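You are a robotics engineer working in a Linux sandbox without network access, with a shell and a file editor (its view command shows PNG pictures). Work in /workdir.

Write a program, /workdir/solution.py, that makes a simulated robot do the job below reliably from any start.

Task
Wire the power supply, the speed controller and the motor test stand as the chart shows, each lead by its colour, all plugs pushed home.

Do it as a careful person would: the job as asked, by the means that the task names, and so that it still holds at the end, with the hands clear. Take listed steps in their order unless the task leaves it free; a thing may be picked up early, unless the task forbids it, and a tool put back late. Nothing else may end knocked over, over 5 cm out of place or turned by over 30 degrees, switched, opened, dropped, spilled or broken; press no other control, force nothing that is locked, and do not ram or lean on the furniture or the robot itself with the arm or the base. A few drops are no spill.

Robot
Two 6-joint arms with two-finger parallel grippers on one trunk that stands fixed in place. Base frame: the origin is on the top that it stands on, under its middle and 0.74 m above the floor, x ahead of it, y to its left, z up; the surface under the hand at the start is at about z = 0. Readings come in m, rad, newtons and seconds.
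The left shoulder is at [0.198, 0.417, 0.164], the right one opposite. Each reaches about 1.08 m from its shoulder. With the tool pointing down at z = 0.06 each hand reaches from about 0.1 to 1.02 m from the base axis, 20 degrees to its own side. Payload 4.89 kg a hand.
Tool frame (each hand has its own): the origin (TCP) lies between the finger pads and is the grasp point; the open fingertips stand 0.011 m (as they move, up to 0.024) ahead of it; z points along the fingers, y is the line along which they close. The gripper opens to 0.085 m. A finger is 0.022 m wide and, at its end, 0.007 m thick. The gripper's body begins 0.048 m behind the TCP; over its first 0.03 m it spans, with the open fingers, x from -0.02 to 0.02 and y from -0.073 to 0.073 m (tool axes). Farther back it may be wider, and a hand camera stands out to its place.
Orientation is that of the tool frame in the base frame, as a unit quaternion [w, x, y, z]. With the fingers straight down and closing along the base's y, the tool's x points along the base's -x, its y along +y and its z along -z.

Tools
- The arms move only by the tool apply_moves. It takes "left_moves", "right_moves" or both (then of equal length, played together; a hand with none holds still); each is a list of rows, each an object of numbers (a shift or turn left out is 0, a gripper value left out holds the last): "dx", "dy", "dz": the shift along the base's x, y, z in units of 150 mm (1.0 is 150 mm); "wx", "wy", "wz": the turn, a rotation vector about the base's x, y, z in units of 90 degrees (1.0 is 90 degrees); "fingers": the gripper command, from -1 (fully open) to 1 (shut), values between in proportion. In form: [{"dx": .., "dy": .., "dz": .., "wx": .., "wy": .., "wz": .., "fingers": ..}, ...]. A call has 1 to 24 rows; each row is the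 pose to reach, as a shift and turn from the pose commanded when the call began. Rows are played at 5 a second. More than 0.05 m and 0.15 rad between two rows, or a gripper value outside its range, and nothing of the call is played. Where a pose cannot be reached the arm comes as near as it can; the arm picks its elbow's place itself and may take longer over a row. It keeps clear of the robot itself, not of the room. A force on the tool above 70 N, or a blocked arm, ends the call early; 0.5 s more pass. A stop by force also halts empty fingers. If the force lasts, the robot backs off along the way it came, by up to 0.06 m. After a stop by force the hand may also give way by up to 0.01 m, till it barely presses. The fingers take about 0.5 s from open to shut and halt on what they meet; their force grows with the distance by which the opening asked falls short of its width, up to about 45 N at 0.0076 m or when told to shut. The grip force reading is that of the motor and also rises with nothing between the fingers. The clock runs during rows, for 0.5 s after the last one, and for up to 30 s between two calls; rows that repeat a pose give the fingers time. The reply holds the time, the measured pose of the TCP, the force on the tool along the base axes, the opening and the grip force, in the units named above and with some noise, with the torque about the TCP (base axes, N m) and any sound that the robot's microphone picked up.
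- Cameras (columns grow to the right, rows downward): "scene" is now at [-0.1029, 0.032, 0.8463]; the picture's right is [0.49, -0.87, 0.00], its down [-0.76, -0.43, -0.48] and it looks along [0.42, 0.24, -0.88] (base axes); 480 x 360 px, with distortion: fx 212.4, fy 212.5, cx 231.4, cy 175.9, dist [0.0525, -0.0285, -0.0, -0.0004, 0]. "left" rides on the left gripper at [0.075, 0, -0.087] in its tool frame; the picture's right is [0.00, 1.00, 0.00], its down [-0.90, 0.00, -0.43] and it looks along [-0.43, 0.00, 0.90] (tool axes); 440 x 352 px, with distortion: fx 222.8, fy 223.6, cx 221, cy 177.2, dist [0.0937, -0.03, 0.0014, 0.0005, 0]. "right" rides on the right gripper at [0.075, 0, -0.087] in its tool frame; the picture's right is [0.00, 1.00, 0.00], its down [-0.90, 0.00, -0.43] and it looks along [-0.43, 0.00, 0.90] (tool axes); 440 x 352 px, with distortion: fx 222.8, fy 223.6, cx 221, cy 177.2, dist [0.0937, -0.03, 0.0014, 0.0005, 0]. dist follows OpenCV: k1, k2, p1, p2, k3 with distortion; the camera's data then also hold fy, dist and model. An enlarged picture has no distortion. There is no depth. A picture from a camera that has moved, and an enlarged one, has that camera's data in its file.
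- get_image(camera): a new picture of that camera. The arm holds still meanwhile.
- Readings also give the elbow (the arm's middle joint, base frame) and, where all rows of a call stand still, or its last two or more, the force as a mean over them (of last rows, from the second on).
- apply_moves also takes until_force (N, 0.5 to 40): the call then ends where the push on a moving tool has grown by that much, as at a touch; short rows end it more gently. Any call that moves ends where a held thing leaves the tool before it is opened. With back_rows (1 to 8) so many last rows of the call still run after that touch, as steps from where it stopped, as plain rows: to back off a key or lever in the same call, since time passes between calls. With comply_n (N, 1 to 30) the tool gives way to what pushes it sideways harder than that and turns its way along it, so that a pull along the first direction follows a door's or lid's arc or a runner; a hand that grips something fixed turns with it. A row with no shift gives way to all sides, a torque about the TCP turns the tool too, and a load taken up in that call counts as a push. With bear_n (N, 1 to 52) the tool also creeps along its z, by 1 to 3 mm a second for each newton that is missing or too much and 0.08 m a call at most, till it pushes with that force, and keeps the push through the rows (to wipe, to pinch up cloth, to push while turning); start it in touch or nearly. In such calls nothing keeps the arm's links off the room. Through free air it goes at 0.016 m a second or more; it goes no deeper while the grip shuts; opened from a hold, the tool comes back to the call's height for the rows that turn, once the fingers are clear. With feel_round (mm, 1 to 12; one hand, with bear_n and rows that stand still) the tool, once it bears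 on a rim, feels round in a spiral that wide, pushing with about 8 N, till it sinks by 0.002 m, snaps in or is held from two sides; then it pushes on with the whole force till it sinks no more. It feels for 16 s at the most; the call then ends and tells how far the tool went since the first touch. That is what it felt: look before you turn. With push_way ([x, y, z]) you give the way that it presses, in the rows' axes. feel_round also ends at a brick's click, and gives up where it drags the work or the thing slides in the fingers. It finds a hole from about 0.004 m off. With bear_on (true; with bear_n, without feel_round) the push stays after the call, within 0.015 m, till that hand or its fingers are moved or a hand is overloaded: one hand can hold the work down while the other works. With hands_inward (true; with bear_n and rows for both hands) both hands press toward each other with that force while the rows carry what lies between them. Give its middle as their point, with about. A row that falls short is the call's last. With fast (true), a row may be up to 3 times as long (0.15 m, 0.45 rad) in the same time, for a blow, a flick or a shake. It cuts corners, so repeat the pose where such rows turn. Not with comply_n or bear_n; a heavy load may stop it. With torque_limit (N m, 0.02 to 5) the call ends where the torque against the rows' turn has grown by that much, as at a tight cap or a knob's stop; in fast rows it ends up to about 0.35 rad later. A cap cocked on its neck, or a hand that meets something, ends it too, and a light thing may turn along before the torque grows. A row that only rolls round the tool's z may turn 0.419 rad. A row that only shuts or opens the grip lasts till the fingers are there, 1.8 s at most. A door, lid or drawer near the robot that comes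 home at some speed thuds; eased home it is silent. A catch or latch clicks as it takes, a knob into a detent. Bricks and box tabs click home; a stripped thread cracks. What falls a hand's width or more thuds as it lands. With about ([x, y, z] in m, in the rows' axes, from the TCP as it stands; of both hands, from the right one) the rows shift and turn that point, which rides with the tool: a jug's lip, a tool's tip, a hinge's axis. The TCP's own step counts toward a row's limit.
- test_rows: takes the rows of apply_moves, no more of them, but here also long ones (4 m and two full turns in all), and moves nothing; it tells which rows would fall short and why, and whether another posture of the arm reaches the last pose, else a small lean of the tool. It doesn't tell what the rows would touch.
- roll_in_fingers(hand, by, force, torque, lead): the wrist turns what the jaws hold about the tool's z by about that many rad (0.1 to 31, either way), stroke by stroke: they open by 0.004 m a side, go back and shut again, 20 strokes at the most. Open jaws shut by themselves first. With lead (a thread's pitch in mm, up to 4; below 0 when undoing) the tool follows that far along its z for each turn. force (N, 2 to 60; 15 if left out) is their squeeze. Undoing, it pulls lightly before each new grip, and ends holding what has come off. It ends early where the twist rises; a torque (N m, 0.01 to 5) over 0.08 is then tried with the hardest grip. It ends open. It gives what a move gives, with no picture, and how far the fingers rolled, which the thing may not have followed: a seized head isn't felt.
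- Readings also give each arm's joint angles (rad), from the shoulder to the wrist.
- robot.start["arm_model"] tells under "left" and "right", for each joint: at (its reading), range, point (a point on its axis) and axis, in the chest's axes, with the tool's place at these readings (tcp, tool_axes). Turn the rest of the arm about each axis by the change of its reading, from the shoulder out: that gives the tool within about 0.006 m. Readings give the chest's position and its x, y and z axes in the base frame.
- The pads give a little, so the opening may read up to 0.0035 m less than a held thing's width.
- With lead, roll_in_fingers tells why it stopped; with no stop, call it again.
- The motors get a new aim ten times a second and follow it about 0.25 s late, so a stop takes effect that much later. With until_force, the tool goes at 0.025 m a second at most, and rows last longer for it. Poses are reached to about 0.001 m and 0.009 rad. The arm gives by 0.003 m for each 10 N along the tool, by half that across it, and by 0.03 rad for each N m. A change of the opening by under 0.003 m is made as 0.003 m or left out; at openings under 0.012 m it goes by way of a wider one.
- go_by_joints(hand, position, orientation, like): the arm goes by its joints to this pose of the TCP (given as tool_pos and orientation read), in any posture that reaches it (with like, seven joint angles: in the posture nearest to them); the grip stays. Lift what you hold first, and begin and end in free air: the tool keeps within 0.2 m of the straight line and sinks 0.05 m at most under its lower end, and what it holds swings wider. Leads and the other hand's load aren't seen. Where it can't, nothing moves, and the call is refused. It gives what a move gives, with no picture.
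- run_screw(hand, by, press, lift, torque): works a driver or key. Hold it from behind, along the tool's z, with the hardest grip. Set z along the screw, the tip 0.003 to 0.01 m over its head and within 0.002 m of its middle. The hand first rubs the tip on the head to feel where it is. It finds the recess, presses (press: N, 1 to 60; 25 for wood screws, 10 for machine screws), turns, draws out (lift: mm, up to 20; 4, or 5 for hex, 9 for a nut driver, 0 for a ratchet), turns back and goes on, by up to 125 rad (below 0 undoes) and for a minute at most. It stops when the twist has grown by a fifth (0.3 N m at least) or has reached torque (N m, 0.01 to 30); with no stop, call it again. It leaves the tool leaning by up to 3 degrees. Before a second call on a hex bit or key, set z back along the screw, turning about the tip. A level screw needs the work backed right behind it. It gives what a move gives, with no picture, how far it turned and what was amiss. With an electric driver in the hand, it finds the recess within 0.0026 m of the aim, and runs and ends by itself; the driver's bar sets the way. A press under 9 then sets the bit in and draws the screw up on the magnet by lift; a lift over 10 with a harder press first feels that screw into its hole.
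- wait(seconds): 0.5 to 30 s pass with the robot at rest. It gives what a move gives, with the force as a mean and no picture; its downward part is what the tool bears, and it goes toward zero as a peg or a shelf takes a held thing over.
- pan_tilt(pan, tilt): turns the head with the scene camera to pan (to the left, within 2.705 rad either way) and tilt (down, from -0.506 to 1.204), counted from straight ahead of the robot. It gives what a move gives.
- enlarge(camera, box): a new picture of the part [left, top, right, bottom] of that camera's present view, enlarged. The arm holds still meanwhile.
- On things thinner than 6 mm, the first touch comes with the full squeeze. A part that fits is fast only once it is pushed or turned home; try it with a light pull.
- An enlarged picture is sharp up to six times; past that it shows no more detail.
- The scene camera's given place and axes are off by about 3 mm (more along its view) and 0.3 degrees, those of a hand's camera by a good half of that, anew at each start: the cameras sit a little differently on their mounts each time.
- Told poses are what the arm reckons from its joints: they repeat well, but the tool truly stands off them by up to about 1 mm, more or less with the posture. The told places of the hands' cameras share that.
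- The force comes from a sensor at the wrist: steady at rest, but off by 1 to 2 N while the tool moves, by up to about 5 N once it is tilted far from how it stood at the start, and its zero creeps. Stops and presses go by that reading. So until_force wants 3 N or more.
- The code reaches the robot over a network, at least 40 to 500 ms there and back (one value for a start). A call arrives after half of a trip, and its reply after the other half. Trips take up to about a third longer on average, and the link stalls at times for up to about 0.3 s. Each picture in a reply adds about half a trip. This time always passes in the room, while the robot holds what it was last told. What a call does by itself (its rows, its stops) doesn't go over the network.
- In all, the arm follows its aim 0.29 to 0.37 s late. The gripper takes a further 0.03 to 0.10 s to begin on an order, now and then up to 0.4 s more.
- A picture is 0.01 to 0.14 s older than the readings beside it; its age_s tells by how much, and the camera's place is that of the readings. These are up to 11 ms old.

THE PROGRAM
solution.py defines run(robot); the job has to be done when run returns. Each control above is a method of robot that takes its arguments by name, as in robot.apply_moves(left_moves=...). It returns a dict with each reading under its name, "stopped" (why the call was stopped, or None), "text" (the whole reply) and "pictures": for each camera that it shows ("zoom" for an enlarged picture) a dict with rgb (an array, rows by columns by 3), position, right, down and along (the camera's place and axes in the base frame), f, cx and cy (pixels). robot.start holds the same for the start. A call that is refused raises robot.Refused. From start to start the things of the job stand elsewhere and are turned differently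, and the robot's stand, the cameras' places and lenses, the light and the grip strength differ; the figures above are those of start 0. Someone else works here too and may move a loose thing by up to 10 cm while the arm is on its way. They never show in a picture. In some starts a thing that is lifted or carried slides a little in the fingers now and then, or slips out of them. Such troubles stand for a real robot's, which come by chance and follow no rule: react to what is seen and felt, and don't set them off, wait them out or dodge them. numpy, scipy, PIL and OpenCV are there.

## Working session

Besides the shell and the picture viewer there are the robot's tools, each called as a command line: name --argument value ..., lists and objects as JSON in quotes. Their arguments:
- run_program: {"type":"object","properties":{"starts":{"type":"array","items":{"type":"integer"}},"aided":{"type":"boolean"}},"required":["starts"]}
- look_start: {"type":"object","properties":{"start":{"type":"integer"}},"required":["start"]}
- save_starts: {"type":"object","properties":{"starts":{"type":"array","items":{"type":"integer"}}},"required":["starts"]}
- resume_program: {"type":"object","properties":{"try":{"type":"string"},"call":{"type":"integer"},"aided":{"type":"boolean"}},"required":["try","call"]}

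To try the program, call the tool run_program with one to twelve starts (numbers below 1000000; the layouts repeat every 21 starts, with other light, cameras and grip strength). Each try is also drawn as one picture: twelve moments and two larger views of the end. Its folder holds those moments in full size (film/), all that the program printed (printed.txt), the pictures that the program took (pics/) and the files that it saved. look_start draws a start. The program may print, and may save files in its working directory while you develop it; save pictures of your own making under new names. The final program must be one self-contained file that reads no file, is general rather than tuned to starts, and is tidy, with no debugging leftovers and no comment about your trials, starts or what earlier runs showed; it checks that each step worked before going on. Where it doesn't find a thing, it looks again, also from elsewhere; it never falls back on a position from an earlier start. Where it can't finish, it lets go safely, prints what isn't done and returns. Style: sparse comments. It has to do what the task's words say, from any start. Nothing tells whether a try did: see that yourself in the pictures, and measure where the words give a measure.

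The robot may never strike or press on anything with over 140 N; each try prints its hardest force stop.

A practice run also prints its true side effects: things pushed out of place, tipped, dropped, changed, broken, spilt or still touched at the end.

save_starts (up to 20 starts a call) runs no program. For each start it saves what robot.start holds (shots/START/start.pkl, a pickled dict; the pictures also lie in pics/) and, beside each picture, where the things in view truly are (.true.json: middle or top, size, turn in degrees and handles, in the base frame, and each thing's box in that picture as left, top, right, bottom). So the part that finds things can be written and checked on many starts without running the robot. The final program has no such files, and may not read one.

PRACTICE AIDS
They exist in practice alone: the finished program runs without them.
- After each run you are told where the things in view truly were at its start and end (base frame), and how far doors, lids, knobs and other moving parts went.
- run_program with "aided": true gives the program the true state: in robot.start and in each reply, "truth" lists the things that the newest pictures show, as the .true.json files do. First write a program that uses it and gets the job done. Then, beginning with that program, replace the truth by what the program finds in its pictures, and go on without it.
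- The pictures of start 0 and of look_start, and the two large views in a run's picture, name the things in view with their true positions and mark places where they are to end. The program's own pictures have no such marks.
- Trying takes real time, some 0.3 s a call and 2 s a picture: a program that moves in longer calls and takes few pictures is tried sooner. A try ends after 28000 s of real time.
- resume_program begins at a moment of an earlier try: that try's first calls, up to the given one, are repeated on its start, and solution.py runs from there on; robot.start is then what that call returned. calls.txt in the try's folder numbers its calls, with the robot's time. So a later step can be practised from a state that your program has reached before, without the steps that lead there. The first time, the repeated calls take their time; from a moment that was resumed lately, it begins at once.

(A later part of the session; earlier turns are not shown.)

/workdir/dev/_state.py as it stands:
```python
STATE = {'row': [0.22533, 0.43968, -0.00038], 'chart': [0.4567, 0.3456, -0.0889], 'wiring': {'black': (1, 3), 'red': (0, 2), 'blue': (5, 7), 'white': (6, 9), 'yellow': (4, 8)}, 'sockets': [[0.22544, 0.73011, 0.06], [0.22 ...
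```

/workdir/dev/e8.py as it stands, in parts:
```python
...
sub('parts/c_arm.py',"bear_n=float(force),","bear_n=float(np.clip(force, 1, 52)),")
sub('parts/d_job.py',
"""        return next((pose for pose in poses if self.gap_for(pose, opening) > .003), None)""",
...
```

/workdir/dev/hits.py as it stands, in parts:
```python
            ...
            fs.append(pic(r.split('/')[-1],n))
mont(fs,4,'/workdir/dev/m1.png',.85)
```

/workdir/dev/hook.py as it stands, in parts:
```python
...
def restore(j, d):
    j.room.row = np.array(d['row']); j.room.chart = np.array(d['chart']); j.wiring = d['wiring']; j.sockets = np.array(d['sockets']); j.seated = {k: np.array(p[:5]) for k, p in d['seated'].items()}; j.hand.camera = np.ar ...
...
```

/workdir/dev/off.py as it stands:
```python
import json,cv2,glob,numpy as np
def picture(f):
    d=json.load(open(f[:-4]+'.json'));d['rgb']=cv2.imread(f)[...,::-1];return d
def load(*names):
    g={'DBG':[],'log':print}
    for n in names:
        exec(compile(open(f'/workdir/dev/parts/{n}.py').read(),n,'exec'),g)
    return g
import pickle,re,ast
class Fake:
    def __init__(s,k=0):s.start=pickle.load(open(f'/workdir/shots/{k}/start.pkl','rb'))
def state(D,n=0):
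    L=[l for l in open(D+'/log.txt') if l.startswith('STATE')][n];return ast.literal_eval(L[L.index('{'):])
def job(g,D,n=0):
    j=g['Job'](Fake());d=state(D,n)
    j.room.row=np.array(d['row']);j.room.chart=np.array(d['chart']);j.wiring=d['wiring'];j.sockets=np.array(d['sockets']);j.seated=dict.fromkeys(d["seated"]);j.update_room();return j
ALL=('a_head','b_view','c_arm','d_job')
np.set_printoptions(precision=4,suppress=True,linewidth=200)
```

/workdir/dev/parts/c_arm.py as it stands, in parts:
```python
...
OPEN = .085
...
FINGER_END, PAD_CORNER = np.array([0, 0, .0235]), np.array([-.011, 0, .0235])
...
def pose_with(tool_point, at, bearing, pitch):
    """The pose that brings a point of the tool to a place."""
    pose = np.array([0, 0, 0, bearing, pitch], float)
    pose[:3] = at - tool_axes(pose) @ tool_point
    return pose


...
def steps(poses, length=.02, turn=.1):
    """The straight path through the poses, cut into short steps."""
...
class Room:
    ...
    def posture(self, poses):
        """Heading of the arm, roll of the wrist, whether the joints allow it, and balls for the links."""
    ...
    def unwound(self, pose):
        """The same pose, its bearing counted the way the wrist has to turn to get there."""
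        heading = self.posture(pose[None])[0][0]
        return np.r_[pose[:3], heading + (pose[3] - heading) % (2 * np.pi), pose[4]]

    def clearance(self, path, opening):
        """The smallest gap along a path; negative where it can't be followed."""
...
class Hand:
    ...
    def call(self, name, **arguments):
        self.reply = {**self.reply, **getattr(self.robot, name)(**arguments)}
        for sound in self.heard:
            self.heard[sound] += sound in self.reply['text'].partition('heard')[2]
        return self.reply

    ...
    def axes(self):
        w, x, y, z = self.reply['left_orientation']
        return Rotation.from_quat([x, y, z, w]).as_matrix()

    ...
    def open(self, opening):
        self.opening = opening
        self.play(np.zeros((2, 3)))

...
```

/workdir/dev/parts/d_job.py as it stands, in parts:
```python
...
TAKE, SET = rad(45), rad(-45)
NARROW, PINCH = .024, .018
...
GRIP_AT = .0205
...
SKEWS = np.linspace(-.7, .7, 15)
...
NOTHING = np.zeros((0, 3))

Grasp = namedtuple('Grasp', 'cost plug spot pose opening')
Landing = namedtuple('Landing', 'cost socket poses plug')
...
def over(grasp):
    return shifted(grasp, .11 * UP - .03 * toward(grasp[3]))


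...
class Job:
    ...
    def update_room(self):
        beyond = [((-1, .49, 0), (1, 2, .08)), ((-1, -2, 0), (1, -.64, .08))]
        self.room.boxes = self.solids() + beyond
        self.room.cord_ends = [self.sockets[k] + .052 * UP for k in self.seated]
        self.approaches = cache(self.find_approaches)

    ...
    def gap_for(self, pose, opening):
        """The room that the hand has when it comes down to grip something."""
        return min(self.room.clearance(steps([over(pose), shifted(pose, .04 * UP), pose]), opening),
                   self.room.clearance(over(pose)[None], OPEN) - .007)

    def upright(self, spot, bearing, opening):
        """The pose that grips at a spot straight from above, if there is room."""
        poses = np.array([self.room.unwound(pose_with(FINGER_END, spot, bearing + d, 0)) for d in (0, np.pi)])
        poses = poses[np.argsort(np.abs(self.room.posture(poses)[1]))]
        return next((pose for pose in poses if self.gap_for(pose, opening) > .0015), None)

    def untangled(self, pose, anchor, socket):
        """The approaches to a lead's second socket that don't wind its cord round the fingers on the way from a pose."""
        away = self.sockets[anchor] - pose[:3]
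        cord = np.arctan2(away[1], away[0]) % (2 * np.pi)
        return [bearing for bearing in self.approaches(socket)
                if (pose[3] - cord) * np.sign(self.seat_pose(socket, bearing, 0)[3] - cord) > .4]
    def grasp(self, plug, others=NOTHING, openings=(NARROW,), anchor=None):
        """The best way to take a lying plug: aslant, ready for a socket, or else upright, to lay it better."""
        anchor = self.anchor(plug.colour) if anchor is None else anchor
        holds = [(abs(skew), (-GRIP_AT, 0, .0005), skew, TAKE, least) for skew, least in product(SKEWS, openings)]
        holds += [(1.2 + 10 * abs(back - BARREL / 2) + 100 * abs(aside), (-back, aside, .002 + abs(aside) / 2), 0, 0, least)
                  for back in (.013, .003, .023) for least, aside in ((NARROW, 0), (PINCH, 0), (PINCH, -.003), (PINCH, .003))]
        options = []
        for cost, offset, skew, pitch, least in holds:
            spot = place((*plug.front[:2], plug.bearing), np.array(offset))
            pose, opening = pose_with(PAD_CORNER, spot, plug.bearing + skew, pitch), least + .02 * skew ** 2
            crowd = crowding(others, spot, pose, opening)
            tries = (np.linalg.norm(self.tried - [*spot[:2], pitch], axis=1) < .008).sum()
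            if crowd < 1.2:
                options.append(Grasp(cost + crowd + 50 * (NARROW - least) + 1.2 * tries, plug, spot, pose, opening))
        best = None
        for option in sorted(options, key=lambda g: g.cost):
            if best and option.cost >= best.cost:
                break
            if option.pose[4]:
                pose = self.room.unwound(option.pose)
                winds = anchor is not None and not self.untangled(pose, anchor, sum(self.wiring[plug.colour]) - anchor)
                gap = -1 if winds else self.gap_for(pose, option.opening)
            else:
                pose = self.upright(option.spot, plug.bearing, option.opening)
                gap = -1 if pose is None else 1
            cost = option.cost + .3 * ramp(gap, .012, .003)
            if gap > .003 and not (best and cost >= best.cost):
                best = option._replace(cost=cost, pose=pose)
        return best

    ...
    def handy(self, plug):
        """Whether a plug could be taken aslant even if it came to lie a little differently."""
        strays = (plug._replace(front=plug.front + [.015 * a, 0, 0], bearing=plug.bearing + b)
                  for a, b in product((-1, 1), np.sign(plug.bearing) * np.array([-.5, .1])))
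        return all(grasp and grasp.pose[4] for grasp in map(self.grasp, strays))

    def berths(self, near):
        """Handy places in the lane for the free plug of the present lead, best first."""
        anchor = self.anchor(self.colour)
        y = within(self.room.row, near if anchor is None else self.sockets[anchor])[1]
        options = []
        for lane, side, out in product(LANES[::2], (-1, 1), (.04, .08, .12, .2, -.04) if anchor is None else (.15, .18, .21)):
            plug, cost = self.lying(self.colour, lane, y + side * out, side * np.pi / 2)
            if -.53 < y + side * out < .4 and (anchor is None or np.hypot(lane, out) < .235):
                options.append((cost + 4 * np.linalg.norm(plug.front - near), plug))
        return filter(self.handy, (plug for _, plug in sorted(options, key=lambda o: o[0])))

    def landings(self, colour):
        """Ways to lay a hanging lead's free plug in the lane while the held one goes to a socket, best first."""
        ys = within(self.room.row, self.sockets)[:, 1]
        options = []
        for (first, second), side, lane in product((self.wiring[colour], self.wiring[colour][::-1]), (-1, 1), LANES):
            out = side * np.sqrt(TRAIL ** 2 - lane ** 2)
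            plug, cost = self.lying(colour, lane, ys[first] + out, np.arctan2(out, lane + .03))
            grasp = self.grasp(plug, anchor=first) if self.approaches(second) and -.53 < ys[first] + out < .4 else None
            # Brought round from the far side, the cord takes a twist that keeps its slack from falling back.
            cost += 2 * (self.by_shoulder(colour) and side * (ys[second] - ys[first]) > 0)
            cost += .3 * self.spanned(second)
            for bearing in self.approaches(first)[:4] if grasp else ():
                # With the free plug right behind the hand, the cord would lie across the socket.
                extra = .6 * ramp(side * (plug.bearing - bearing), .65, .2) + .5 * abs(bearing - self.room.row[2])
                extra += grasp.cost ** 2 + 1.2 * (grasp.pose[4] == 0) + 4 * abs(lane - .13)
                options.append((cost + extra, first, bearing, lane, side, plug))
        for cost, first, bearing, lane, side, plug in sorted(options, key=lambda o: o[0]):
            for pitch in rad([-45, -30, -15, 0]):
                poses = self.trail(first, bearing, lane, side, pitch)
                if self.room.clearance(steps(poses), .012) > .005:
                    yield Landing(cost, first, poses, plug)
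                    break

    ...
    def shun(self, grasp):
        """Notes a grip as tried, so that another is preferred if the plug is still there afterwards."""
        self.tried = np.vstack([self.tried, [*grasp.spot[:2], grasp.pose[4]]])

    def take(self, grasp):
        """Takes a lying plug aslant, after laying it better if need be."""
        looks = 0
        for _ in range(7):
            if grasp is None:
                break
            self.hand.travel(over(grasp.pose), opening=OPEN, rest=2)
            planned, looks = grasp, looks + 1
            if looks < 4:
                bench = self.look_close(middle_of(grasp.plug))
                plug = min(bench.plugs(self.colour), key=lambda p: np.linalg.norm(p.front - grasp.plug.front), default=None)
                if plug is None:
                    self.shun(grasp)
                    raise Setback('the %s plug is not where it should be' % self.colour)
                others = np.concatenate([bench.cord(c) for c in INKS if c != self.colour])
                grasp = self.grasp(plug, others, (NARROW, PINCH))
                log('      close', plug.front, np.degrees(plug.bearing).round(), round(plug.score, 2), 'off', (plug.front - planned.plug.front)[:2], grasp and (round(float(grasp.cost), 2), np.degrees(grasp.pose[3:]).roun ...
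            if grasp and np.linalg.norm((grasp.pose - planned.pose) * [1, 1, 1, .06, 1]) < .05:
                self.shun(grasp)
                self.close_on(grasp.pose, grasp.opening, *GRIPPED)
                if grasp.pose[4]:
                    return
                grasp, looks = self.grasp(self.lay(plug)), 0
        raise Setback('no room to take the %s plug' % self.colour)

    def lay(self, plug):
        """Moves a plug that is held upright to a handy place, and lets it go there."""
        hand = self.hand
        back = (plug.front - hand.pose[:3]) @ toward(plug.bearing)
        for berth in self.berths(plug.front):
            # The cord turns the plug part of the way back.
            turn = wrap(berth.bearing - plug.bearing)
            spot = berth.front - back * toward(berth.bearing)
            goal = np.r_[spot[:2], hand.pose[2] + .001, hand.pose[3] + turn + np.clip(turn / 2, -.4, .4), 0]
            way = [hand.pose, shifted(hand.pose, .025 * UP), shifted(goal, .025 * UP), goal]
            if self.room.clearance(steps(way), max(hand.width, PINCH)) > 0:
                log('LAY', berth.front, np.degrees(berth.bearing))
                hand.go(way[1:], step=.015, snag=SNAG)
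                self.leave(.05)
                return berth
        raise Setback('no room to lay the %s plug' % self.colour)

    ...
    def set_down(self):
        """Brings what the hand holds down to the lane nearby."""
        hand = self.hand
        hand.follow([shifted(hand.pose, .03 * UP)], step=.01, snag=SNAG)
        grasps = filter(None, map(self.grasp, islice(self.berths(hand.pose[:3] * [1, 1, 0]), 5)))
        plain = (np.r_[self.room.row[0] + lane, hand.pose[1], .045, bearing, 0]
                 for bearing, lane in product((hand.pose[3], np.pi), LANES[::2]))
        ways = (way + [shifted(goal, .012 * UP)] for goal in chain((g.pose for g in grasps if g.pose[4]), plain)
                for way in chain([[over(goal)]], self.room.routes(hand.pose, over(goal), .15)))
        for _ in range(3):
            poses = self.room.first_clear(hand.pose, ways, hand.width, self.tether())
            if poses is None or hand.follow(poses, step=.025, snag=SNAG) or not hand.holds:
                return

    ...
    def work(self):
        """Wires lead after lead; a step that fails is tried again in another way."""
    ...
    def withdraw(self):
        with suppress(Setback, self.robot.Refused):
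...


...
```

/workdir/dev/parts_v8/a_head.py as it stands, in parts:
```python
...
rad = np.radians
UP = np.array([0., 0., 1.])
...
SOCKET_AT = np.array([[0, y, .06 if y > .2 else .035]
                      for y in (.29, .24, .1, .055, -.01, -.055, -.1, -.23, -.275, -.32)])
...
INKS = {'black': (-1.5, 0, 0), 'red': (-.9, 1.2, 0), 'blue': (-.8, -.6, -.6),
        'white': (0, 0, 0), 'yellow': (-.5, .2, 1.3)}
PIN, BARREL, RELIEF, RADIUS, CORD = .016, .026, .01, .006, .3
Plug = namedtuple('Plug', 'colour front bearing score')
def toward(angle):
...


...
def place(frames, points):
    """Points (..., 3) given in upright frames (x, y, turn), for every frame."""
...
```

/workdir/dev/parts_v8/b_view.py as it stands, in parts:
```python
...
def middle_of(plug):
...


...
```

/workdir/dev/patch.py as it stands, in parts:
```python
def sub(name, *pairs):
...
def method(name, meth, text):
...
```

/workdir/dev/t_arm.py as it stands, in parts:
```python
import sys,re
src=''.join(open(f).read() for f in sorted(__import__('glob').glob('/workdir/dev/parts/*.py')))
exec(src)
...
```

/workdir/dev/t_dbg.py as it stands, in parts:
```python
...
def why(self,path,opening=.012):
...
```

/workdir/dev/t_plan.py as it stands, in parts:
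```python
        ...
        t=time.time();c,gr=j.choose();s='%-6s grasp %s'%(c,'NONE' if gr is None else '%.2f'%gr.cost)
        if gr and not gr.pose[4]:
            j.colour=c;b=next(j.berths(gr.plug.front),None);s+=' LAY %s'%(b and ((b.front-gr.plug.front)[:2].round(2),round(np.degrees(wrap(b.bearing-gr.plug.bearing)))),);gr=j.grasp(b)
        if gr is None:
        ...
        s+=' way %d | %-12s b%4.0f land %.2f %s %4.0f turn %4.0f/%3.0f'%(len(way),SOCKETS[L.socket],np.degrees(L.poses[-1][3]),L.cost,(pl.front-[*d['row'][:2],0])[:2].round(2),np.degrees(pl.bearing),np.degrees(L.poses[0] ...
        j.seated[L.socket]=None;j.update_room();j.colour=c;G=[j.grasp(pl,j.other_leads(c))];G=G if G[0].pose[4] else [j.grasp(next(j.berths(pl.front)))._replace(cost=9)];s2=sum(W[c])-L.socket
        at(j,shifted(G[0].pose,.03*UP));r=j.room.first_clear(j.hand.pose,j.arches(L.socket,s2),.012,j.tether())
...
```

```bash
cd /workdir/dev; grep -B5 "NONE" tp_new2.txt | cut -c1-150; grep -B5 "NONE" tp_new.txt | cut -c1-150; python3 - <<'E'
import pickle,numpy as np
from off import *
for k,d in pickle.load(open('cache.pkl','rb')).items():
    print(k,d['row'].round(3),[(p[1][:2].round(3),round(np.degrees(p[2]))) for p in d['plugs']['yellow']])
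E
grep -n "^STATE" ../runs/039_start86/log.txt | cut -c1-20 | head -30; head -3 ../runs/039_start86/calls.txt
```

```text
== start 2 row 0.34 chart [0.47 0.25 0.11]
red    grasp 0.01 way 3 | controller + b 360 land 0.54 [ 0.13 -0.1 ]  -51 turn  317/-15 | 2nd 0.70 b 360 back 0.02 z 0.14 0.24 2.0s
blue   grasp 0.06 way 3 | U            b   0 land 0.05 [ 0.14 -0.04]   48 turn   50/-30 | 2nd 0.05 b  30 back 0.00 z 0.14 0.24 2.5s
white  grasp 0.09 way 3 | C            b  10 land 0.40 [0.14 0.09]   48 turn   74/-30 | 2nd 0.52 b  30 back 0.08 z 0.14 0.19 2.0s
black  grasp 0.69 way 3 | controller - b 360 land 0.80 [ 0.13 -0.14]  -51 turn  310/-15 | 2nd 0.70 b 360 back -0.03 z 0.14 0.24 2.0s
yellow grasp NONE pinch None way 3 | A            b 350 land 0.88 [0.13 0.19]   51 turn  350/-45 | 2nd 0.70 b   0 back -0.03 z 0.14 0.14 2.7s
== start 2 row 0.34 chart [0.47 0.25 0.11]
red    grasp 0.01 way 3 | controller + b 360 land 0.54 [ 0.13 -0.1 ]  -51 turn  317/-15 | 2nd 0.70 b 360 back 0.02 z 0.14 0.24 1.8s
blue   grasp 0.06 way 3 | U            b   0 land 0.05 [ 0.14 -0.04]   48 turn   50/-30 | 2nd 0.05 b  30 back 0.00 z 0.14 0.24 2.3s
white  grasp 0.09 way 3 | C            b  10 land 0.40 [0.14 0.09]   48 turn   74/-30 | 2nd 0.52 b  30 back 0.08 z 0.14 0.19 1.9s
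black  grasp 0.69 way 3 | controller - b 360 land 0.80 [ 0.13 -0.14]  -51 turn  310/-15 | 2nd 0.70 b 360 back -0.03 z 0.14 0.24 1.8s
yellow grasp NONE pinch None way 3 | A            b 350 land 0.88 [0.13 0.19]   51 turn  350/-45 | 2nd 0.70 b   0 back -0.03 z 0.14 0.14 2.4s
== start 3 row 0.39 chart [ 0.46  0.3  -0.14]
red    grasp 0.09 way 3 | supply +     b 360 land 0.24 [0.13 0.09]  -51 turn  348/-45 | 2nd 0.24 b 360 back 0.08 z 0.14 0.26 1.8s
blue   grasp 0.37 way 3 | B            b 350 land 0.73 [0.12 0.15]   53 turn  350/-45 | 2nd 0.70 b   0 back 0.08 z 0.14 0.24 1.9s
white  grasp 0.00 way 3 | C            b 330 land 0.68 [0.17 0.06]   39 turn  330/-15 | 2nd 0.50 b  30 back 0.08 z 0.14 0.19 1.7s
black  grasp 0.69 way 3 | controller - b 360 land 0.75 [ 0.14 -0.13]  -48 turn  310/-30 | 2nd 0.62 b 360 back -0.03 z 0.14 0.24 1.9s
yellow grasp NONE pinch [0.3  0.25 0.02 1.87 0.  ] way 3 | A            b 360 land 0.83 [0.14 0.18]   48 turn  360/-30 | 2nd 0.70 b   0 back -0.03 z 0
0 [0.225 0.437 0.   ] [(array([ 0.3  , -0.053]), 270), (array([0.301, 0.32 ]), 89)]
10 [0.225 0.291 0.   ] [(array([ 0.322, -0.128]), 272), (array([0.314, 0.24 ]), 91)]
11 [0.225 0.241 0.   ] [(array([ 0.336, -0.113]), 271), (array([0.333, 0.258]), 88)]
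12 [0.225 0.141 0.   ] [(array([ 0.404, -0.302]), 283), (array([0.321, 0.057]), 102)]
14 [0.225 0.439 0.   ] [(array([0.316, 0.364]), 88), (array([ 0.303, -0.006]), 268)]
19 [0.225 0.389 0.   ] [(array([0.334, 0.36 ]), 91), (array([ 0.336, -0.009]), 272)]
2 [0.225 0.337 0.   ] [(array([0.296, 0.349]), 87)]
3 [0.225 0.392 0.   ] [(array([0.296, 0.321]), 88), (array([ 0.302, -0.047]), 271)]
4 [0.225 0.441 0.   ] [(array([0.331, 0.344]), 88), (array([ 0.316, -0.025]), 267)]
5 [0.225 0.441 0.   ] [(array([0.311, 0.384]), 92), (array([0.34 , 0.013]), 275)]
7 [0.225 0.24  0.   ] [(array([ 0.339, -0.251]), 275), (array([0.303, 0.119]), 96)]
8 [0.225 0.04  0.   ] [(array([ 0.371, -0.03 ]), 78), (array([ 0.291, -0.394]), 256)]
15:STATE 14 {'row': 
64:STATE 45 {'row': 
72:STATE2 51 {'row':
85:STATE3 60 {'row':
86:STATE 60 {'row': 
132:STATE 91 {'row':
158:STATE2 111 {'row
179:STATE3 127 {'row
180:STATE 127 {'row'
222:STATE 156 {'row'
230:STATE2 162 {'row
253:STATE3 179 {'row
254:STATE 179 {'row'
294:STATE 208 {'row'
302:STATE2 214 {'row
327:STATE3 233 {'row
328:STATE 233 {'row'
339:STATE 240 {'row'
349:STATE 246 {'row'
359:STATE 252 {'row'
369:STATE 258 {'row'
379:STATE 264 {'row'
398:STATE 278 {'row'
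408:STATE 284 {'row'
418:STATE 290 {'row'
428:STATE 296 {'row'
438:STATE 302 {'row'
460:STATE 320 {'row'
501:STATE 351 {'row'
524:STATE2 369 {'row
1 2.0 s apply_moves
2 6.6 s apply_moves
3 10.8 s apply_moves
```

```bash
cd /workdir/dev; cat t_dbg.py | head -30; cat > t_tight.py <<'E'
from off import *
from t_dbg import why
g=load(*ALL);globals().update(g)
W={'black': (1, 3), 'red': (0, 2), 'blue': (5, 7), 'white': (6, 9), 'yellow': (4, 8)}
d=pickle.load(open('cache.pkl','rb'))[2]
j=Job(Fake());j.room.row=d['row'];j.room.chart=d['chart'];j.sockets=place(d['row'],SOCKET_AT);j.wiring=W
for seated in ([],[0,1,2,3,5,6,7,9]):
  j.seated=dict.fromkeys(seated);j.update_room()
  for x in (.296,.2938):
    plug=Plug('yellow',np.array([x,.349,.006]),rad(87),1)
    for back in (.013,.003):
      for aside in (0,-.003):
        spot=place((*plug.front[:2],plug.bearing),np.array((-back,aside,.002+abs(aside)/2)))
        for dd in (0,np.pi):
            pose=j.room.unwound(pose_with(FINGER_END,spot,plug.bearing+dd,0))
            print(len(seated),x,back,aside,round(dd),'gap %.4f'%j.gap_for(pose,PINCH),'end %.4f'%j.room.clearance(pose[None],PINCH),'over %.4f'%j.room.clearance(over(pose)[None],OPEN),why(j.room,steps([over(pose),pose])))
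E
python3 t_tight.py
```

```text
from off import *
import time,sys
g=load(*ALL);globals().update(g)
W={'black': (1, 3), 'red': (0, 2), 'blue': (5, 7), 'white': (6, 9), 'yellow': (4, 8)}
C=pickle.load(open('cache.pkl','rb'))
def why(self,path,opening=.012):
    h, roll, possible, lower, upper = self.posture(path)
    if not possible.all():i=np.argmin(possible);return 'imposs %d/%d roll %.2f'%(i,len(path),roll[i])
    if np.abs(np.diff(roll)).max(initial=0)>1:return 'jump'
    balls = hand_balls(opening);hand = path[:, None, :3] + balls[:, :3] @ tool_axes(path).transpose(0, 2, 1)
    points = np.concatenate([hand, lower], 1);radii = np.r_[balls[:, 3], np.full(lower.shape[1], .05)]
    gaps = [box_gap(points, *box) for box in self.fixtures];gaps.append(np.where(radii > 0, points[..., 2], 1))
    local = within(self.row, points);gaps += [box_gap(local, *box) for box in self.boxes]
    local = within(self.chart, points);face = local[..., 2] * np.sin(CHART_LEAN) - local[..., 0] * np.cos(CHART_LEAN)
    gaps.append(np.maximum(face, box_gap(local, (0, -CHART_WIDTH / 2, -1), (.2, CHART_WIDTH / 2, .266))) - .004)
    G=np.array(gaps)-radii;i=np.unravel_index(G.argmin(),G.shape)
    return 'gap %.3f box %d/%d step %d/%d ball %d total %.3f'%(G.min(),i[0],len(G),i[1],len(path),i[2]-len(balls),self.clearance(path,opening))
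if __name__=='__main__':
  d=C[4];j=Job(Fake());j.room.row=d['row'];j.room.chart=d['chart'];j.sockets=place(d['row'],SOCKET_AT);j.wiring=W;j.cords=dict(d['cords']);j.seated=dict.fromkeys([0,1,2,3,5,6,7,9]);j.update_room()
  for first in (4,8):
   for side in (-1,1):
    for lane in (.1,.12,.14,.16):
        out=side*np.sqrt(.25**2-lane**2);pl,c=j.lying('yellow',lane,SOCKET_AT[first,1]+out,np.arctan2(out,lane));G=j.easy_grasp(pl)
        print(SOCKETS[first],side,lane,round(c,2),G and round(G.cost,2),[why(j.room,steps(j.trail(first,j.approaches(first)[0],lane,side,t))) for t in (0,.6,1.2)])
0 0.296 0.013 0 0 gap -1.0000 end -1.0000 over 0.0647 imposs 5/6 roll -1.85
0 0.296 0.013 0 3 gap -1.0000 end -1.0000 over 0.0441 imposs 5/6 roll 1.30
0 0.296 0.013 -0.003 0 gap -1.0000 end -1.0000 over 0.0681 imposs 5/6 roll -1.84
0 0.296 0.013 -0.003 3 gap -1.0000 end -1.0000 over 0.0475 imposs 5/6 roll 1.30
0 0.296 0.003 0 0 gap -1.0000 end -1.0000 over 0.0600 imposs 5/6 roll -1.89
0 0.296 0.003 0 3 gap -1.0000 end -1.0000 over 0.0435 imposs 5/6 roll 1.25
0 0.296 0.003 -0.003 0 gap -1.0000 end -1.0000 over 0.0635 imposs 5/6 roll -1.89
0 0.296 0.003 -0.003 3 gap -1.0000 end -1.0000 over 0.0468 imposs 5/6 roll 1.25
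0 0.2938 0.013 0 0 gap -1.0000 end -1.0000 over 0.0624 imposs 5/6 roll -1.85
0 0.2938 0.013 0 3 gap -1.0000 end -1.0000 over 0.0417 imposs 5/6 roll 1.29
0 0.2938 0.013 -0.003 0 gap -1.0000 end -1.0000 over 0.0659 imposs 5/6 roll -1.84
0 0.2938 0.013 -0.003 3 gap -1.0000 end -1.0000 over 0.0450 imposs 5/6 roll 1.30
0 0.2938 0.003 0 0 gap -1.0000 end -1.0000 over 0.0577 imposs 5/6 roll -1.89
0 0.2938 0.003 0 3 gap -1.0000 end -1.0000 over 0.0411 imposs 5/6 roll 1.25
0 0.2938 0.003 -0.003 0 gap -1.0000 end -1.0000 over 0.0612 imposs 5/6 roll -1.89
0 0.2938 0.003 -0.003 3 gap -1.0000 end -1.0000 over 0.0444 imposs 5/6 roll 1.25
8 0.296 0.013 0 0 gap -1.0000 end -1.0000 over 0.0402 imposs 5/6 roll -1.85
8 0.296 0.013 0 3 gap -1.0000 end -1.0000 over 0.0413 imposs 5/6 roll 1.30
8 0.296 0.013 -0.003 0 gap -1.0000 end -1.0000 over 0.0426 imposs 5/6 roll -1.84
8 0.296 0.013 -0.003 3 gap -1.0000 end -1.0000 over 0.0439 imposs 5/6 roll 1.30
8 0.296 0.003 0 0 gap -1.0000 end -1.0000 over 0.0438 imposs 5/6 roll -1.89
8 0.296 0.003 0 3 gap -1.0000 end -1.0000 over 0.0409 imposs 5/6 roll 1.25
8 0.296 0.003 -0.003 0 gap -1.0000 end -1.0000 over 0.0460 imposs 5/6 roll -1.89
8 0.296 0.003 -0.003 3 gap -1.0000 end -1.0000 over 0.0436 imposs 5/6 roll 1.25
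8 0.2938 0.013 0 0 gap -1.0000 end -1.0000 over 0.0396 imposs 5/6 roll -1.85
8 0.2938 0.013 0 3 gap -1.0000 end -1.0000 over 0.0404 imposs 5/6 roll 1.29
8 0.2938 0.013 -0.003 0 gap -1.0000 end -1.0000 over 0.0418 imposs 5/6 roll -1.84
8 0.2938 0.013 -0.003 3 gap -1.0000 end -1.0000 over 0.0430 imposs 5/6 roll 1.30
8 0.2938 0.003 0 0 gap -1.0000 end -1.0000 over 0.0432 imposs 5/6 roll -1.89
8 0.2938 0.003 0 3 gap -1.0000 end -1.0000 over 0.0401 imposs 5/6 roll 1.25
8 0.2938 0.003 -0.003 0 gap -1.0000 end -1.0000 over 0.0452 imposs 5/6 roll -1.89
8 0.2938 0.003 -0.003 3 gap -1.0000 end -1.0000 over 0.0427 imposs 5/6 roll 1.25
```

```bash
cd /workdir/dev; cat > e9.py <<'E'
from patch import *
F='parts/d_job.py'
method(F,'upright','''
    def upright(self, spot, bearing, opening):
        """The pose that grips at a spot from above, or nearly so, if there is room."""
        for lean in (0, .25):
            poses = np.array([self.room.unwound(pose_with(PAD_CORNER, spot + PAD_CORNER[0] * toward(b), b, lean))
                              for b in (bearing, bearing + np.pi)])
            for pose in poses[np.argsort(np.abs(self.room.posture(poses)[1]))]:
                if self.gap_for(pose, opening) > .0015:
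                    return pose
        return None
''')
sub(F,"'cost plug spot pose opening')","'cost plug spot aslant pose opening')",
"""        holds = [(abs(skew), (-GRIP_AT, 0, .0005), skew, TAKE, least) for skew, least in product(SKEWS, openings)]
        holds += [(1.2 + 10 * abs(back - BARREL / 2) + 100 * abs(aside), (-back, aside, .002 + abs(aside) / 2), 0, 0, least)
""","""        holds = [(abs(skew), (-GRIP_AT, 0, .0005), True, skew, least) for skew, least in product(SKEWS, openings)]
        holds += [(1.2 + 10 * abs(back - BARREL / 2) + 100 * abs(aside), (-back, aside, .002 + abs(aside) / 2), False, 0, least)
""",
"for cost, offset, skew, pitch, least in holds:","for cost, offset, aslant, skew, least in holds:",
"pose_with(PAD_CORNER, spot, plug.bearing + skew, pitch), least","pose_with(PAD_CORNER, spot, plug.bearing + skew, aslant * TAKE), least",
"self.tried - [*spot[:2], pitch], axis=1)","self.tried - [*spot[:2], aslant], axis=1)",
"plug, spot, pose, opening))\n        best","plug, spot, aslant, pose, opening))\n        best",
"if option.pose[4]:","if option.aslant:",
"grasp and grasp.pose[4] for","grasp and grasp.aslant for",
"1.2 * (grasp.pose[4] == 0)","1.2 * (not grasp.aslant)",
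"[*grasp.spot[:2], grasp.pose[4]]","[*grasp.spot[:2], grasp.aslant]",
"                if grasp.pose[4]:\n","                if grasp.aslant:\n",
"for g in grasps if g.pose[4])","for g in grasps if g.aslant)",
"""        back = (plug.front - hand.pose[:3]) @ toward(plug.bearing)
""","""        held = hand.axes.T @ (middle_of(plug) - hand.pose[:3])
""",
"""            spot = berth.front - back * toward(berth.bearing)
            goal = np.r_[spot[:2], hand.pose[2] + .001, hand.pose[3] + turn + np.clip(turn / 2, -.4, .4), 0]
""","""            goal = pose_with(held, middle_of(berth) + .001 * UP, hand.pose[3] + turn + np.clip(turn / 2, -.4, .4), hand.pose[4])
""")
E
python3 e9.py; sed -i 's/not gr.pose\[4\]/not gr.aslant/; s/G\[0\].pose\[4\]/G[0].aslant/' t_plan.py; python3 t_plan.py 2 3 0 | cut -c1-170; cat > x12.py <<'E'
def run(robot):
    j=Job(robot);restore(j,STATE);j.cords={c:NOTHING for c in INKS}
    h=j.hand;h.whole=h.call('get_image',camera='left')['pictures']['left']
    j.work();j.withdraw()
E
python3 mkx.py 039_start86 16 x12.py
```

```text
== start 0 row 0.44 chart [0.48 0.49 0.  ]
red    grasp 0.00 way 3 | supply +     b 360 land 0.57 [0.13 0.09]  -51 turn  354/-45 | 2nd 0.40 b 360 back 0.08 z 0.14 0.26 1.8s
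black  grasp 0.05 way 3 | supply -     b 360 land 0.32 [0.13 0.04]  -51 turn  354/-30 | 2nd 0.30 b 360 back 0.08 z 0.14 0.26 1.6s
blue   grasp 0.00 way 3 | U            b   0 land 0.45 [ 0.17 -0.39]  -39 turn    0/-15 | 2nd 0.70 b 360 back 0.06 z 0.14 0.24 1.6s
white  grasp 0.00 way 3 | C            b 350 land 0.58 [0.13 0.1 ]   51 turn  350/-45 | 2nd 0.70 b  30 back 0.08 z 0.14 0.19 1.1s
yellow grasp 0.07 way 3 | V            b   0 land 0.65 [ 0.17 -0.44]  -39 turn    0/-30 | 2nd 0.70 b 360 back -0.03 z 0.14 0.14 1.9s
== start 2 row 0.34 chart [0.47 0.25 0.11]
red    grasp 0.01 way 3 | controller + b 360 land 0.54 [ 0.13 -0.1 ]  -51 turn  317/-15 | 2nd 0.70 b 360 back 0.02 z 0.14 0.24 1.6s
blue   grasp 0.06 way 3 | U            b   0 land 0.05 [ 0.14 -0.04]   48 turn   50/-30 | 2nd 0.05 b  30 back 0.00 z 0.14 0.24 2.1s
white  grasp 0.09 way 3 | C            b  10 land 0.40 [0.14 0.09]   48 turn   74/-30 | 2nd 0.52 b  30 back 0.08 z 0.14 0.19 1.7s
black  grasp 0.69 way 3 | controller - b 360 land 0.80 [ 0.13 -0.14]  -51 turn  310/-15 | 2nd 0.70 b 360 back -0.03 z 0.14 0.24 1.7s
yellow grasp 1.80 LAY (array([ 0.06, -0.04]), -177) way 3 | A            b 350 land 0.88 [0.13 0.19]   51 turn  350/-45 | 2nd 0.70 b   0 back -0.03 z 0.14 0.14 2.1s
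== start 3 row 0.39 chart [ 0.46  0.3  -0.14]
red    grasp 0.09 way 3 | supply +     b 360 land 0.24 [0.13 0.09]  -51 turn  348/-45 | 2nd 0.24 b 360 back 0.08 z 0.14 0.26 1.6s
blue   grasp 0.37 way 3 | B            b 350 land 0.73 [0.12 0.15]   53 turn  350/-45 | 2nd 0.70 b   0 back 0.08 z 0.14 0.24 1.7s
white  grasp 0.00 way 3 | C            b 330 land 0.68 [0.17 0.06]   39 turn  330/-15 | 2nd 0.50 b  30 back 0.08 z 0.14 0.19 1.6s
black  grasp 0.69 way 3 | controller - b 360 land 0.75 [ 0.14 -0.13]  -48 turn  310/-30 | 2nd 0.62 b 360 back -0.03 z 0.14 0.24 1.8s
yellow grasp 1.30 LAY (array([ 0.01, -0.04]), 179) way 3 | A            b 360 land 0.83 [0.14 0.18]   48 turn  360/-30 | 2nd 0.70 b   0 back -0.03 z 0.14 0.14 2.9s
1485 lines
STATE 233 {'
```

```bash
cd /workdir/dev; cat > e10.py <<'E'
from patch import *
F='parts/d_job.py'
sub(F,"def berths(self, near):","def berths(self, near, bearing=0):",
"options.append((cost + 4 * np.linalg.norm(plug.front - near), plug))","options.append((cost + 4 * np.linalg.norm(plug.front - near) - .25 * side * np.sin(bearing), plug))",
"self.berths(plug.front):","self.berths(plug.front, plug.bearing):")
E
python3 e10.py; sed -i 's/j.berths(gr.plug.front)/j.berths(gr.plug.front,gr.plug.bearing)/' t_plan.py; python3 t_plan.py 2 3 | grep LAY| cut -c1-170; python3 mkx.py 039_start86 16 x12.py
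```

```text
yellow grasp 1.80 LAY (array([0.06, 0.04]), 3) way 3 | A            b 350 land 0.88 [0.13 0.19]   51 turn  350/-45 | 2nd 0.70 b   0 back -0.03 z 0.14 0.14 1.9s
yellow grasp 1.30 LAY (array([0.07, 0.04]), -1) way 3 | A            b 360 land 0.83 [0.14 0.18]   48 turn  360/-30 | 2nd 0.70 b   0 back -0.03 z 0.14 0.14 3.1s
1485 lines
STATE 233 {'
```

resume_program --try "039_start86" --call 233

```text
start 86: the program ran to its end; ended at 976 s after 84 calls; force stops 0; side effects: none; picture: runs/040_start86/film.png
truly, at the start (base frame, m): red test lead middle [0.324, 0.011, 0.003]; red banana plug middle [0.365, 0.181, 0.006], turned -15.0 degrees; red banana plug middle [0.274, -0.156, 0.006], turned -23.0 degrees; black test lead middle [0.291, 0.596, 0.003]; black banana plug middle [0.28, 0.769, 0.006], turned 5.0 degrees; black banana plug middle [0.302, 0.422, 0.006], turned 6.0 degrees; yellow test lead middle [0.244, 0.183, 0.02]; yellow banana plug middle [0.296, 0.341, 0.006], turned 178.0 degrees; yellow banana plug middle [0.127, 0.075, 0.008], turned -54.0 degrees; blue test lead middle [0.415, 0.279, 0.003]; blue banana plug middle [0.418, 0.453, 0.006], turned 1.0 degrees; blue banana plug middle [0.412, 0.105, 0.006], turned 1.0 degrees; white test lead middle [0.339, 0.588, 0.003]; white banana plug middle [0.339, 0.762, 0.006], turned 2.0 degrees; white banana plug middle [0.34, 0.414, 0.006], turned 3.0 degrees; retract box middle [0.255, 0.905, 0.016], turned -90.0 degrees
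truly, at the end (base frame, m): red test lead middle [0.211, 0.52, 0.098]; red banana plug middle [0.225, 0.44, 0.046], turned -171.0 degrees; red banana plug middle [0.225, 0.63, 0.07], turned -100.0 degrees; black test lead middle [0.216, 0.469, 0.104]; black banana plug middle [0.225, 0.58, 0.07], turned 82.0 degrees; black banana plug middle [0.225, 0.395, 0.046], turned 11.0 degrees; yellow test lead middle [0.228, 0.203, 0.081]; yellow banana plug middle [0.225, 0.33, 0.046], turned 49.0 degrees; yellow banana plug middle [0.225, 0.065, 0.046], turned 132.0 degrees; blue test lead middle [0.183, 0.181, 0.083]; blue banana plug middle [0.225, 0.285, 0.046], turned -62.0 degrees; blue banana plug middle [0.225, 0.11, 0.046], turned 8.0 degrees; white test lead middle [0.201, 0.138, 0.093]; white banana plug middle [0.225, 0.02, 0.046], turned -84.0 degrees; white banana plug middle [0.225, 0.24, 0.046], turned 20.0 degrees; wiring chart middle [0.56, 0.26, 0.133], turned -84.0 degrees
```

```bash
cd /workdir; grep -v STATE runs/040_start86/log.txt | cut -c1-170 | head -60
```

```text
  1 run get_image 2s 
  2 look_from<survey mv14 14s t725.2 p[0.3356 0.6191 0.2438] 270/-8 j6 0.59 F[-0.8  0.8 -0.9] T[-0.09 -0.11  0.  ] w0.0852 g0  
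  3 look_from<survey mv14 16s t729.0 p[0.4066 0.6584 0.3068] 180/5 j6 -0.89 F[-1.1  0.3 -0.3] T[-0.03 -0.16 -0.02] w0.0852 g0  
  4 survey<wire_next enlarge 2s 
  5 look_from<survey mv11 7s t732.8 p[0.405 0.338 0.307] 180/5 j6 -0.15 F[-0.3  1.6 -0.7] T[-0.19 -0.03  0.04] w0.0852 g0  
  6 survey<wire_next enlarge 2s 
  7 look_from<survey mv10 7s t736.5 p[0.4051 0.0187 0.307 ] 180/5 j6 0.58 F[-0.8  0.7 -0.1] T[-0.08 -0.12  0.  ] w0.0852 g0  
  8 survey<wire_next enlarge 1s 
      yellow [0.2944 0.3491] 87 1.7 [1.8]
CHOSE yellow (1.8, array([0.2944, 0.3491]), 0)
  9 take<wire_next mv15 10s t741.4 p[0.2947 0.2996 0.1384] 87/14 j6 -1.44 F[-0.6  0.5 -0.3] T[-0.03 -0.09 -0.04] w0.0852 g0  
 10 look_close<take enlarge 2s 
      close [0.2949 0.3518 0.006 ] 88.0 1.79 off [0.0005 0.0027] (1.8, array([88., 14.]))
 11 close_on<take mv3 4s t743.8 p[0.2975 0.3327 0.0641] 88/14 j6 -1.55 F[-0.1  0.4 -0.1] T[-0.04 -0.01  0.01] w0.0180 g0  
 12 close_on<take mv5 6s t746.4 p[0.2971 0.3322 0.0293] 88/14 j6 -1.55 F[-0.3  0.5  0.4] T[-0.06 -0.05  0.  ] w0.0180 g0  
 13 close_on<take mv5 22s t754.0 p[0.2971 0.3322 0.0293] 88/14 j6 -1.55 F[-0.2  0.6  0.5] T[-0.06 -0.01  0.  ] w0.0120 g40  
LAY [0.3534 0.3117 0.006 ] 89.89629463908132
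 14 lay<take mv10 36s t760.3 p[0.3561 0.293  0.0305] 91/14 j6 -1.38 F[-0.1  0.5 -0.3] T[-0.05  0.    0.  ] w0.0120 g40  
 15 leave<lay mv2 5s t761.8 p[0.3562 0.293  0.0307] 91/14 j6 -1.38 F[0.3 0.6 0.1] T[-0.04  0.03  0.02] w0.0236 g0  
 16 leave<lay mv4 8s t765.0 p[0.3568 0.2802 0.0787] 91/14 j6 -1.34 F[-0.2  0.9 -0.2] T[-0.12 -0.03  0.  ] w0.0236 g0  
 17 take<wire_next mv6 5s t767.2 p[0.3529 0.2522 0.1346] 90/45 j6 -0.85 F[ 0.7  0.6 -1.2] T[0.09 0.12 0.05] w0.0852 g0  
 18 look_close<take enlarge 1s 
      close [0.3644 0.3122 0.006 ] 69.0 1.79 off [0.011  0.0005] (0.0, array([69., 45.]))
 19 close_on<take mv3 4s t769.4 p[0.3544 0.2845 0.0601] 69/45 j6 -1.32 F[1.  0.2 0.2] T[0.03 0.13 0.1 ] w0.0240 g0  
 20 close_on<take mv5 6s t771.9 p[0.354  0.2852 0.0251] 69/45 j6 -1.33 F[0.1 0.6 0.6] T[-0.06  0.08  0.01] w0.0240 g0  
 21 close_on<take mv5 8s t774.3 p[0.354  0.2852 0.0251] 69/45 j6 -1.33 F[0.2 0.6 0.9] T[-0.08  0.07  0.01] w0.0120 g25  
LANDING 0.88 A [0.3538 0.524  0.006 ] 50.63733345805605 -45.0
 22 first_end<wire_next mv13 80s t790.0 p[0.3638 0.2852 0.36  ] 69/45 j6 -1.35 F[ 0.4  0.8 -0.2] T[-0.04  0.07 -0.01] w0.0120 g26  
 23 first_end<wire_next mv23 31s t795.6 p[0.3857 0.4452 0.3597] 213/-1 j6 0.08 F[-1.   0.1 -0.2] T[ 0.   -0.17  0.01] w0.0120 g26  
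 24 first_end<wire_next mv23 27s t801.2 p[0.4066 0.5964 0.3541] 350/-45 j6 2.60 F[ 0.8 -0.6 -1.8] T[ 0.05  0.32 -0.06] w0.0120 g25  
 25 first_end<wire_next mv16 14s t805.4 p[0.4024 0.3345 0.2327] 338/-45 j6 2.89 F[ 0.7  0.9 -1.5] T[-0.05  0.27  0.08] w0.0120 g26  
 26 first_end<wire_next mv15 13s t809.3 p[0.2429 0.3256 0.0945] 350/-45 j6 3.00 F[ 1.2 -0.6 -1.4] T[ 0.05  0.32 -0.05] w0.0120 g26  
 27 sight<seat enlarge 1s 
      held [-0.4  0.   1.   1.9] 0.87 ring [ 0.3  1.4 -0.3] 0.71
 28 enter<seat mv4 7s t812.3 p[0.2419 0.3265 0.0823] 350/-45 j6 3.00 F[ 1.7  0.1 -1.1] T[-0.01  0.34  0.02] w0.0120 g26  
 29 enter<seat mv5 7s t814.3 p[0.2423 0.3267 0.0753] 350/-45 j6 2.99 F[ 2.4 -1.9  4.6] T[-0.03  0.41  0.04] w0.0120 g26  
      tip [-0.3 -0.4 -4.4] depth 0.0
 30 push<seat mv5 8s t816.3 p[0.2433 0.3266 0.0699] 350/-45 j6 3.00 F[ 1.6 -2.9 13.1] T[0.01 0.57 0.01] w0.0120 g25  
 31 push<seat mv5 7s t818.3 p[0.2435 0.3264 0.0653] 350/-45 j6 3.00 F[ 1.5 -0.5 16.7] T[0.08 0.62 0.  ] w0.0120 g26  
 32 push<seat mv5 6s t820.2 p[0.2435 0.3262 0.0605] 350/-46 j6 3.00 F[ 0.5  0.6 26.2] T[0.02 0.63 0.06] w0.0120 g25  
      tip [  0.5  -0.8 -19. ] False
 33 shove<seat mv2 4s t822.2 p[0.2435 0.3262 0.0606] 350/-46 j6 3.00 F[ 1.   0.1 -1.2] T[-0.01  0.31  0.02] w0.0180 g0  
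 34 shove<seat mv3 2s t823.8 p[0.2416 0.3268 0.0687] 350/-45 j6 3.00 F[ 0.6 -0.2 -2.2] T[ 0.02  0.34 -0.04] w0.0180 g0  
 35 shove<seat mv10 6s t826.8 p[0.2319 0.3282 0.0889] 350/-20 j6 2.87 F[ 0.3 -0.2 -0.8] T[ 0.04  0.09 -0.02] w0.0180 g0  
 36 shove<seat mv5 9s t829.2 p[0.2323 0.3283 0.0899] 350/-20 j6 2.87 F[0.  0.1 2.9] T[ 0.03  0.12 -0.02] w0.0076 g24  
 37 push<shove mv5 10s t831.2 p[0.2329 0.3284 0.0855] 350/-20 j6 2.87 F[-1.5 -0.3 25.4] T[0.02 0.33 0.01] w0.0076 g23  heard: snap
 38 push<shove mv5 11s t833.2 p[0.2332 0.3283 0.0852] 350/-21 j6 2.87 F[-4.3 -0.4 35. ] T[0.   0.47 0.04] w0.0076 g23  
      shoved 0.7 True
 39 leave<seat mv2 7s t835.2 p[0.2333 0.3283 0.0852] 350/-21 j6 2.87 F[ 0.2  0.3 -0.8] T[-0.04  0.08  0.02] w0.0236 g0  
 40 leave<seat mv6 7s t840.0 p[0.263  0.3232 0.159 ] 350/-20 j6 2.90 F[-0.1 -0.2 -1.2] T[ 0.02  0.06 -0.02] w0.0236 g0  
 41 take<second_end mv20 10s t845.0 p[0.3038 0.3978 0.1463] 217/14 j6 0.11 F[-0.2  0.1 -0.7] T[-0.03 -0.05 -0.01] w0.0852 g0  
 42 take<second_end mv19 8s t849.8 p[0.3411 0.4687 0.1351] 91/45 j6 -1.62 F[ 0.5  0.5 -0.7] T[0.05 0.07 0.04] w0.0852 g0  
 43 look_close<take enlarge 1s 
      close [0.3764 0.5665 0.006 ] 39.0 1.79 off [0.0226 0.0425] (1.2, array([219.,   0.]))
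 44 take<second_end mv20 8s t855.4 p[0.3894 0.5782 0.1356] 219/-0 j6 -0.14 F[-0.1  0.1 -0.5] T[-0.01 -0.05 -0.02] w0.0852 g0  
 45 look_close<take enlarge 1s 
      close [0.3771 0.564  0.006 ] 38.0 1.8 off [ 0.0007 -0.0025] (1.2, array([218.,   0.]))
 46 close_on<take mv3 3s t857.7 p[0.3669 0.5555 0.0603] 219/0 j6 -0.15 F[-0.2  0.8 -0.4] T[-0.07 -0.07  0.01] w0.0244 g0  
 47 close_on<take mv5 4s t860.3 p[0.3673 0.5555 0.0257] 219/0 j6 -0.15 F[-0.6  0.6  0.1] T[-0.07 -0.11  0.  ] w0.0244 g0  
 48 close_on<take mv5 5s t862.5 p[0.3673 0.5555 0.0257] 219/0 j6 -0.15 F[-0.4  0.5 -0.1] T[-0.06 -0.1   0.  ] w0.0120 g36  
```

```bash
cd /workdir/dev; cp -r parts parts_v9; cat > build.py <<'E'
import sys,glob,re
src=''.join(open(f).read() for f in sorted(glob.glob('/workdir/dev/parts/*.py')))
if len(sys.argv)==1: src=re.sub(r'^ +(log|report|save)\(.*\n','',src,flags=re.M)
for f in sys.argv[1:]:src+=open('/workdir/dev/'+f).read()
compile(src,'s','exec');open('/workdir/solution.py','w').write(src.rstrip()+'\n');print(len(src.split('\n')),'lines')
E
python3 build.py; python3 -m pyflakes ../solution.py 2>&1 | head; grep -n "log(\|save(\|report(\|open(" ../solution.py; awk 'length>124{print FILENAME": "NR": "length}' ../solution.py; python3 - <<'E'
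import ast,re,collections
src=open('/workdir/solution.py').read();t=ast.parse(src)
names=collections.Counter(re.findall(r'[A-Za-z_]\w*',src))
for n in ast.walk(t):
    if isinstance(n,(ast.FunctionDef,ast.ClassDef)) and names[n.name]<2:print('unused',n.name)
    if isinstance(n,ast.FunctionDef):
        st={x.id for x in ast.walk(n) if isinstance(x,ast.Name) and isinstance(x.ctx,ast.Store)}|{a.arg for a in n.args.args}
        ld={x.id for x in ast.walk(n) if isinstance(x,ast.Name) and isinstance(x.ctx,ast.Load)}
        if st-ld-{'_','self'}:print(n.name,st-ld-{'_','self'})
for n in t.body:
    for x in ast.walk(n) if isinstance(n,(ast.Assign,ast.Import,ast.ImportFrom)) else ():
        k=x.id if isinstance(x,ast.Name) else x.name if isinstance(x,ast.alias) else None
        if k and names[k]<2:print('unused',k)
E
python3 build.py hook.py
```

```text
1382 lines
python3.13: No module named pyflakes
89:        red, green, blue = np.log(np.asarray(picture['rgb'], np.float32) + 4).transpose(2, 0, 1)
586:    def open(self, opening):
1017:            hand.open(opening)
1137:        hand.open(PINCH)
1148:            hand.open(PINCH)
1183:        hand.open(max(hand.opening, NARROW))
../solution.py: 235: 125
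../solution.py: 814: 128
../solution.py: 815: 126
../solution.py: 879: 126
../solution.py: 1055: 128
unused numpy
1479 lines
```

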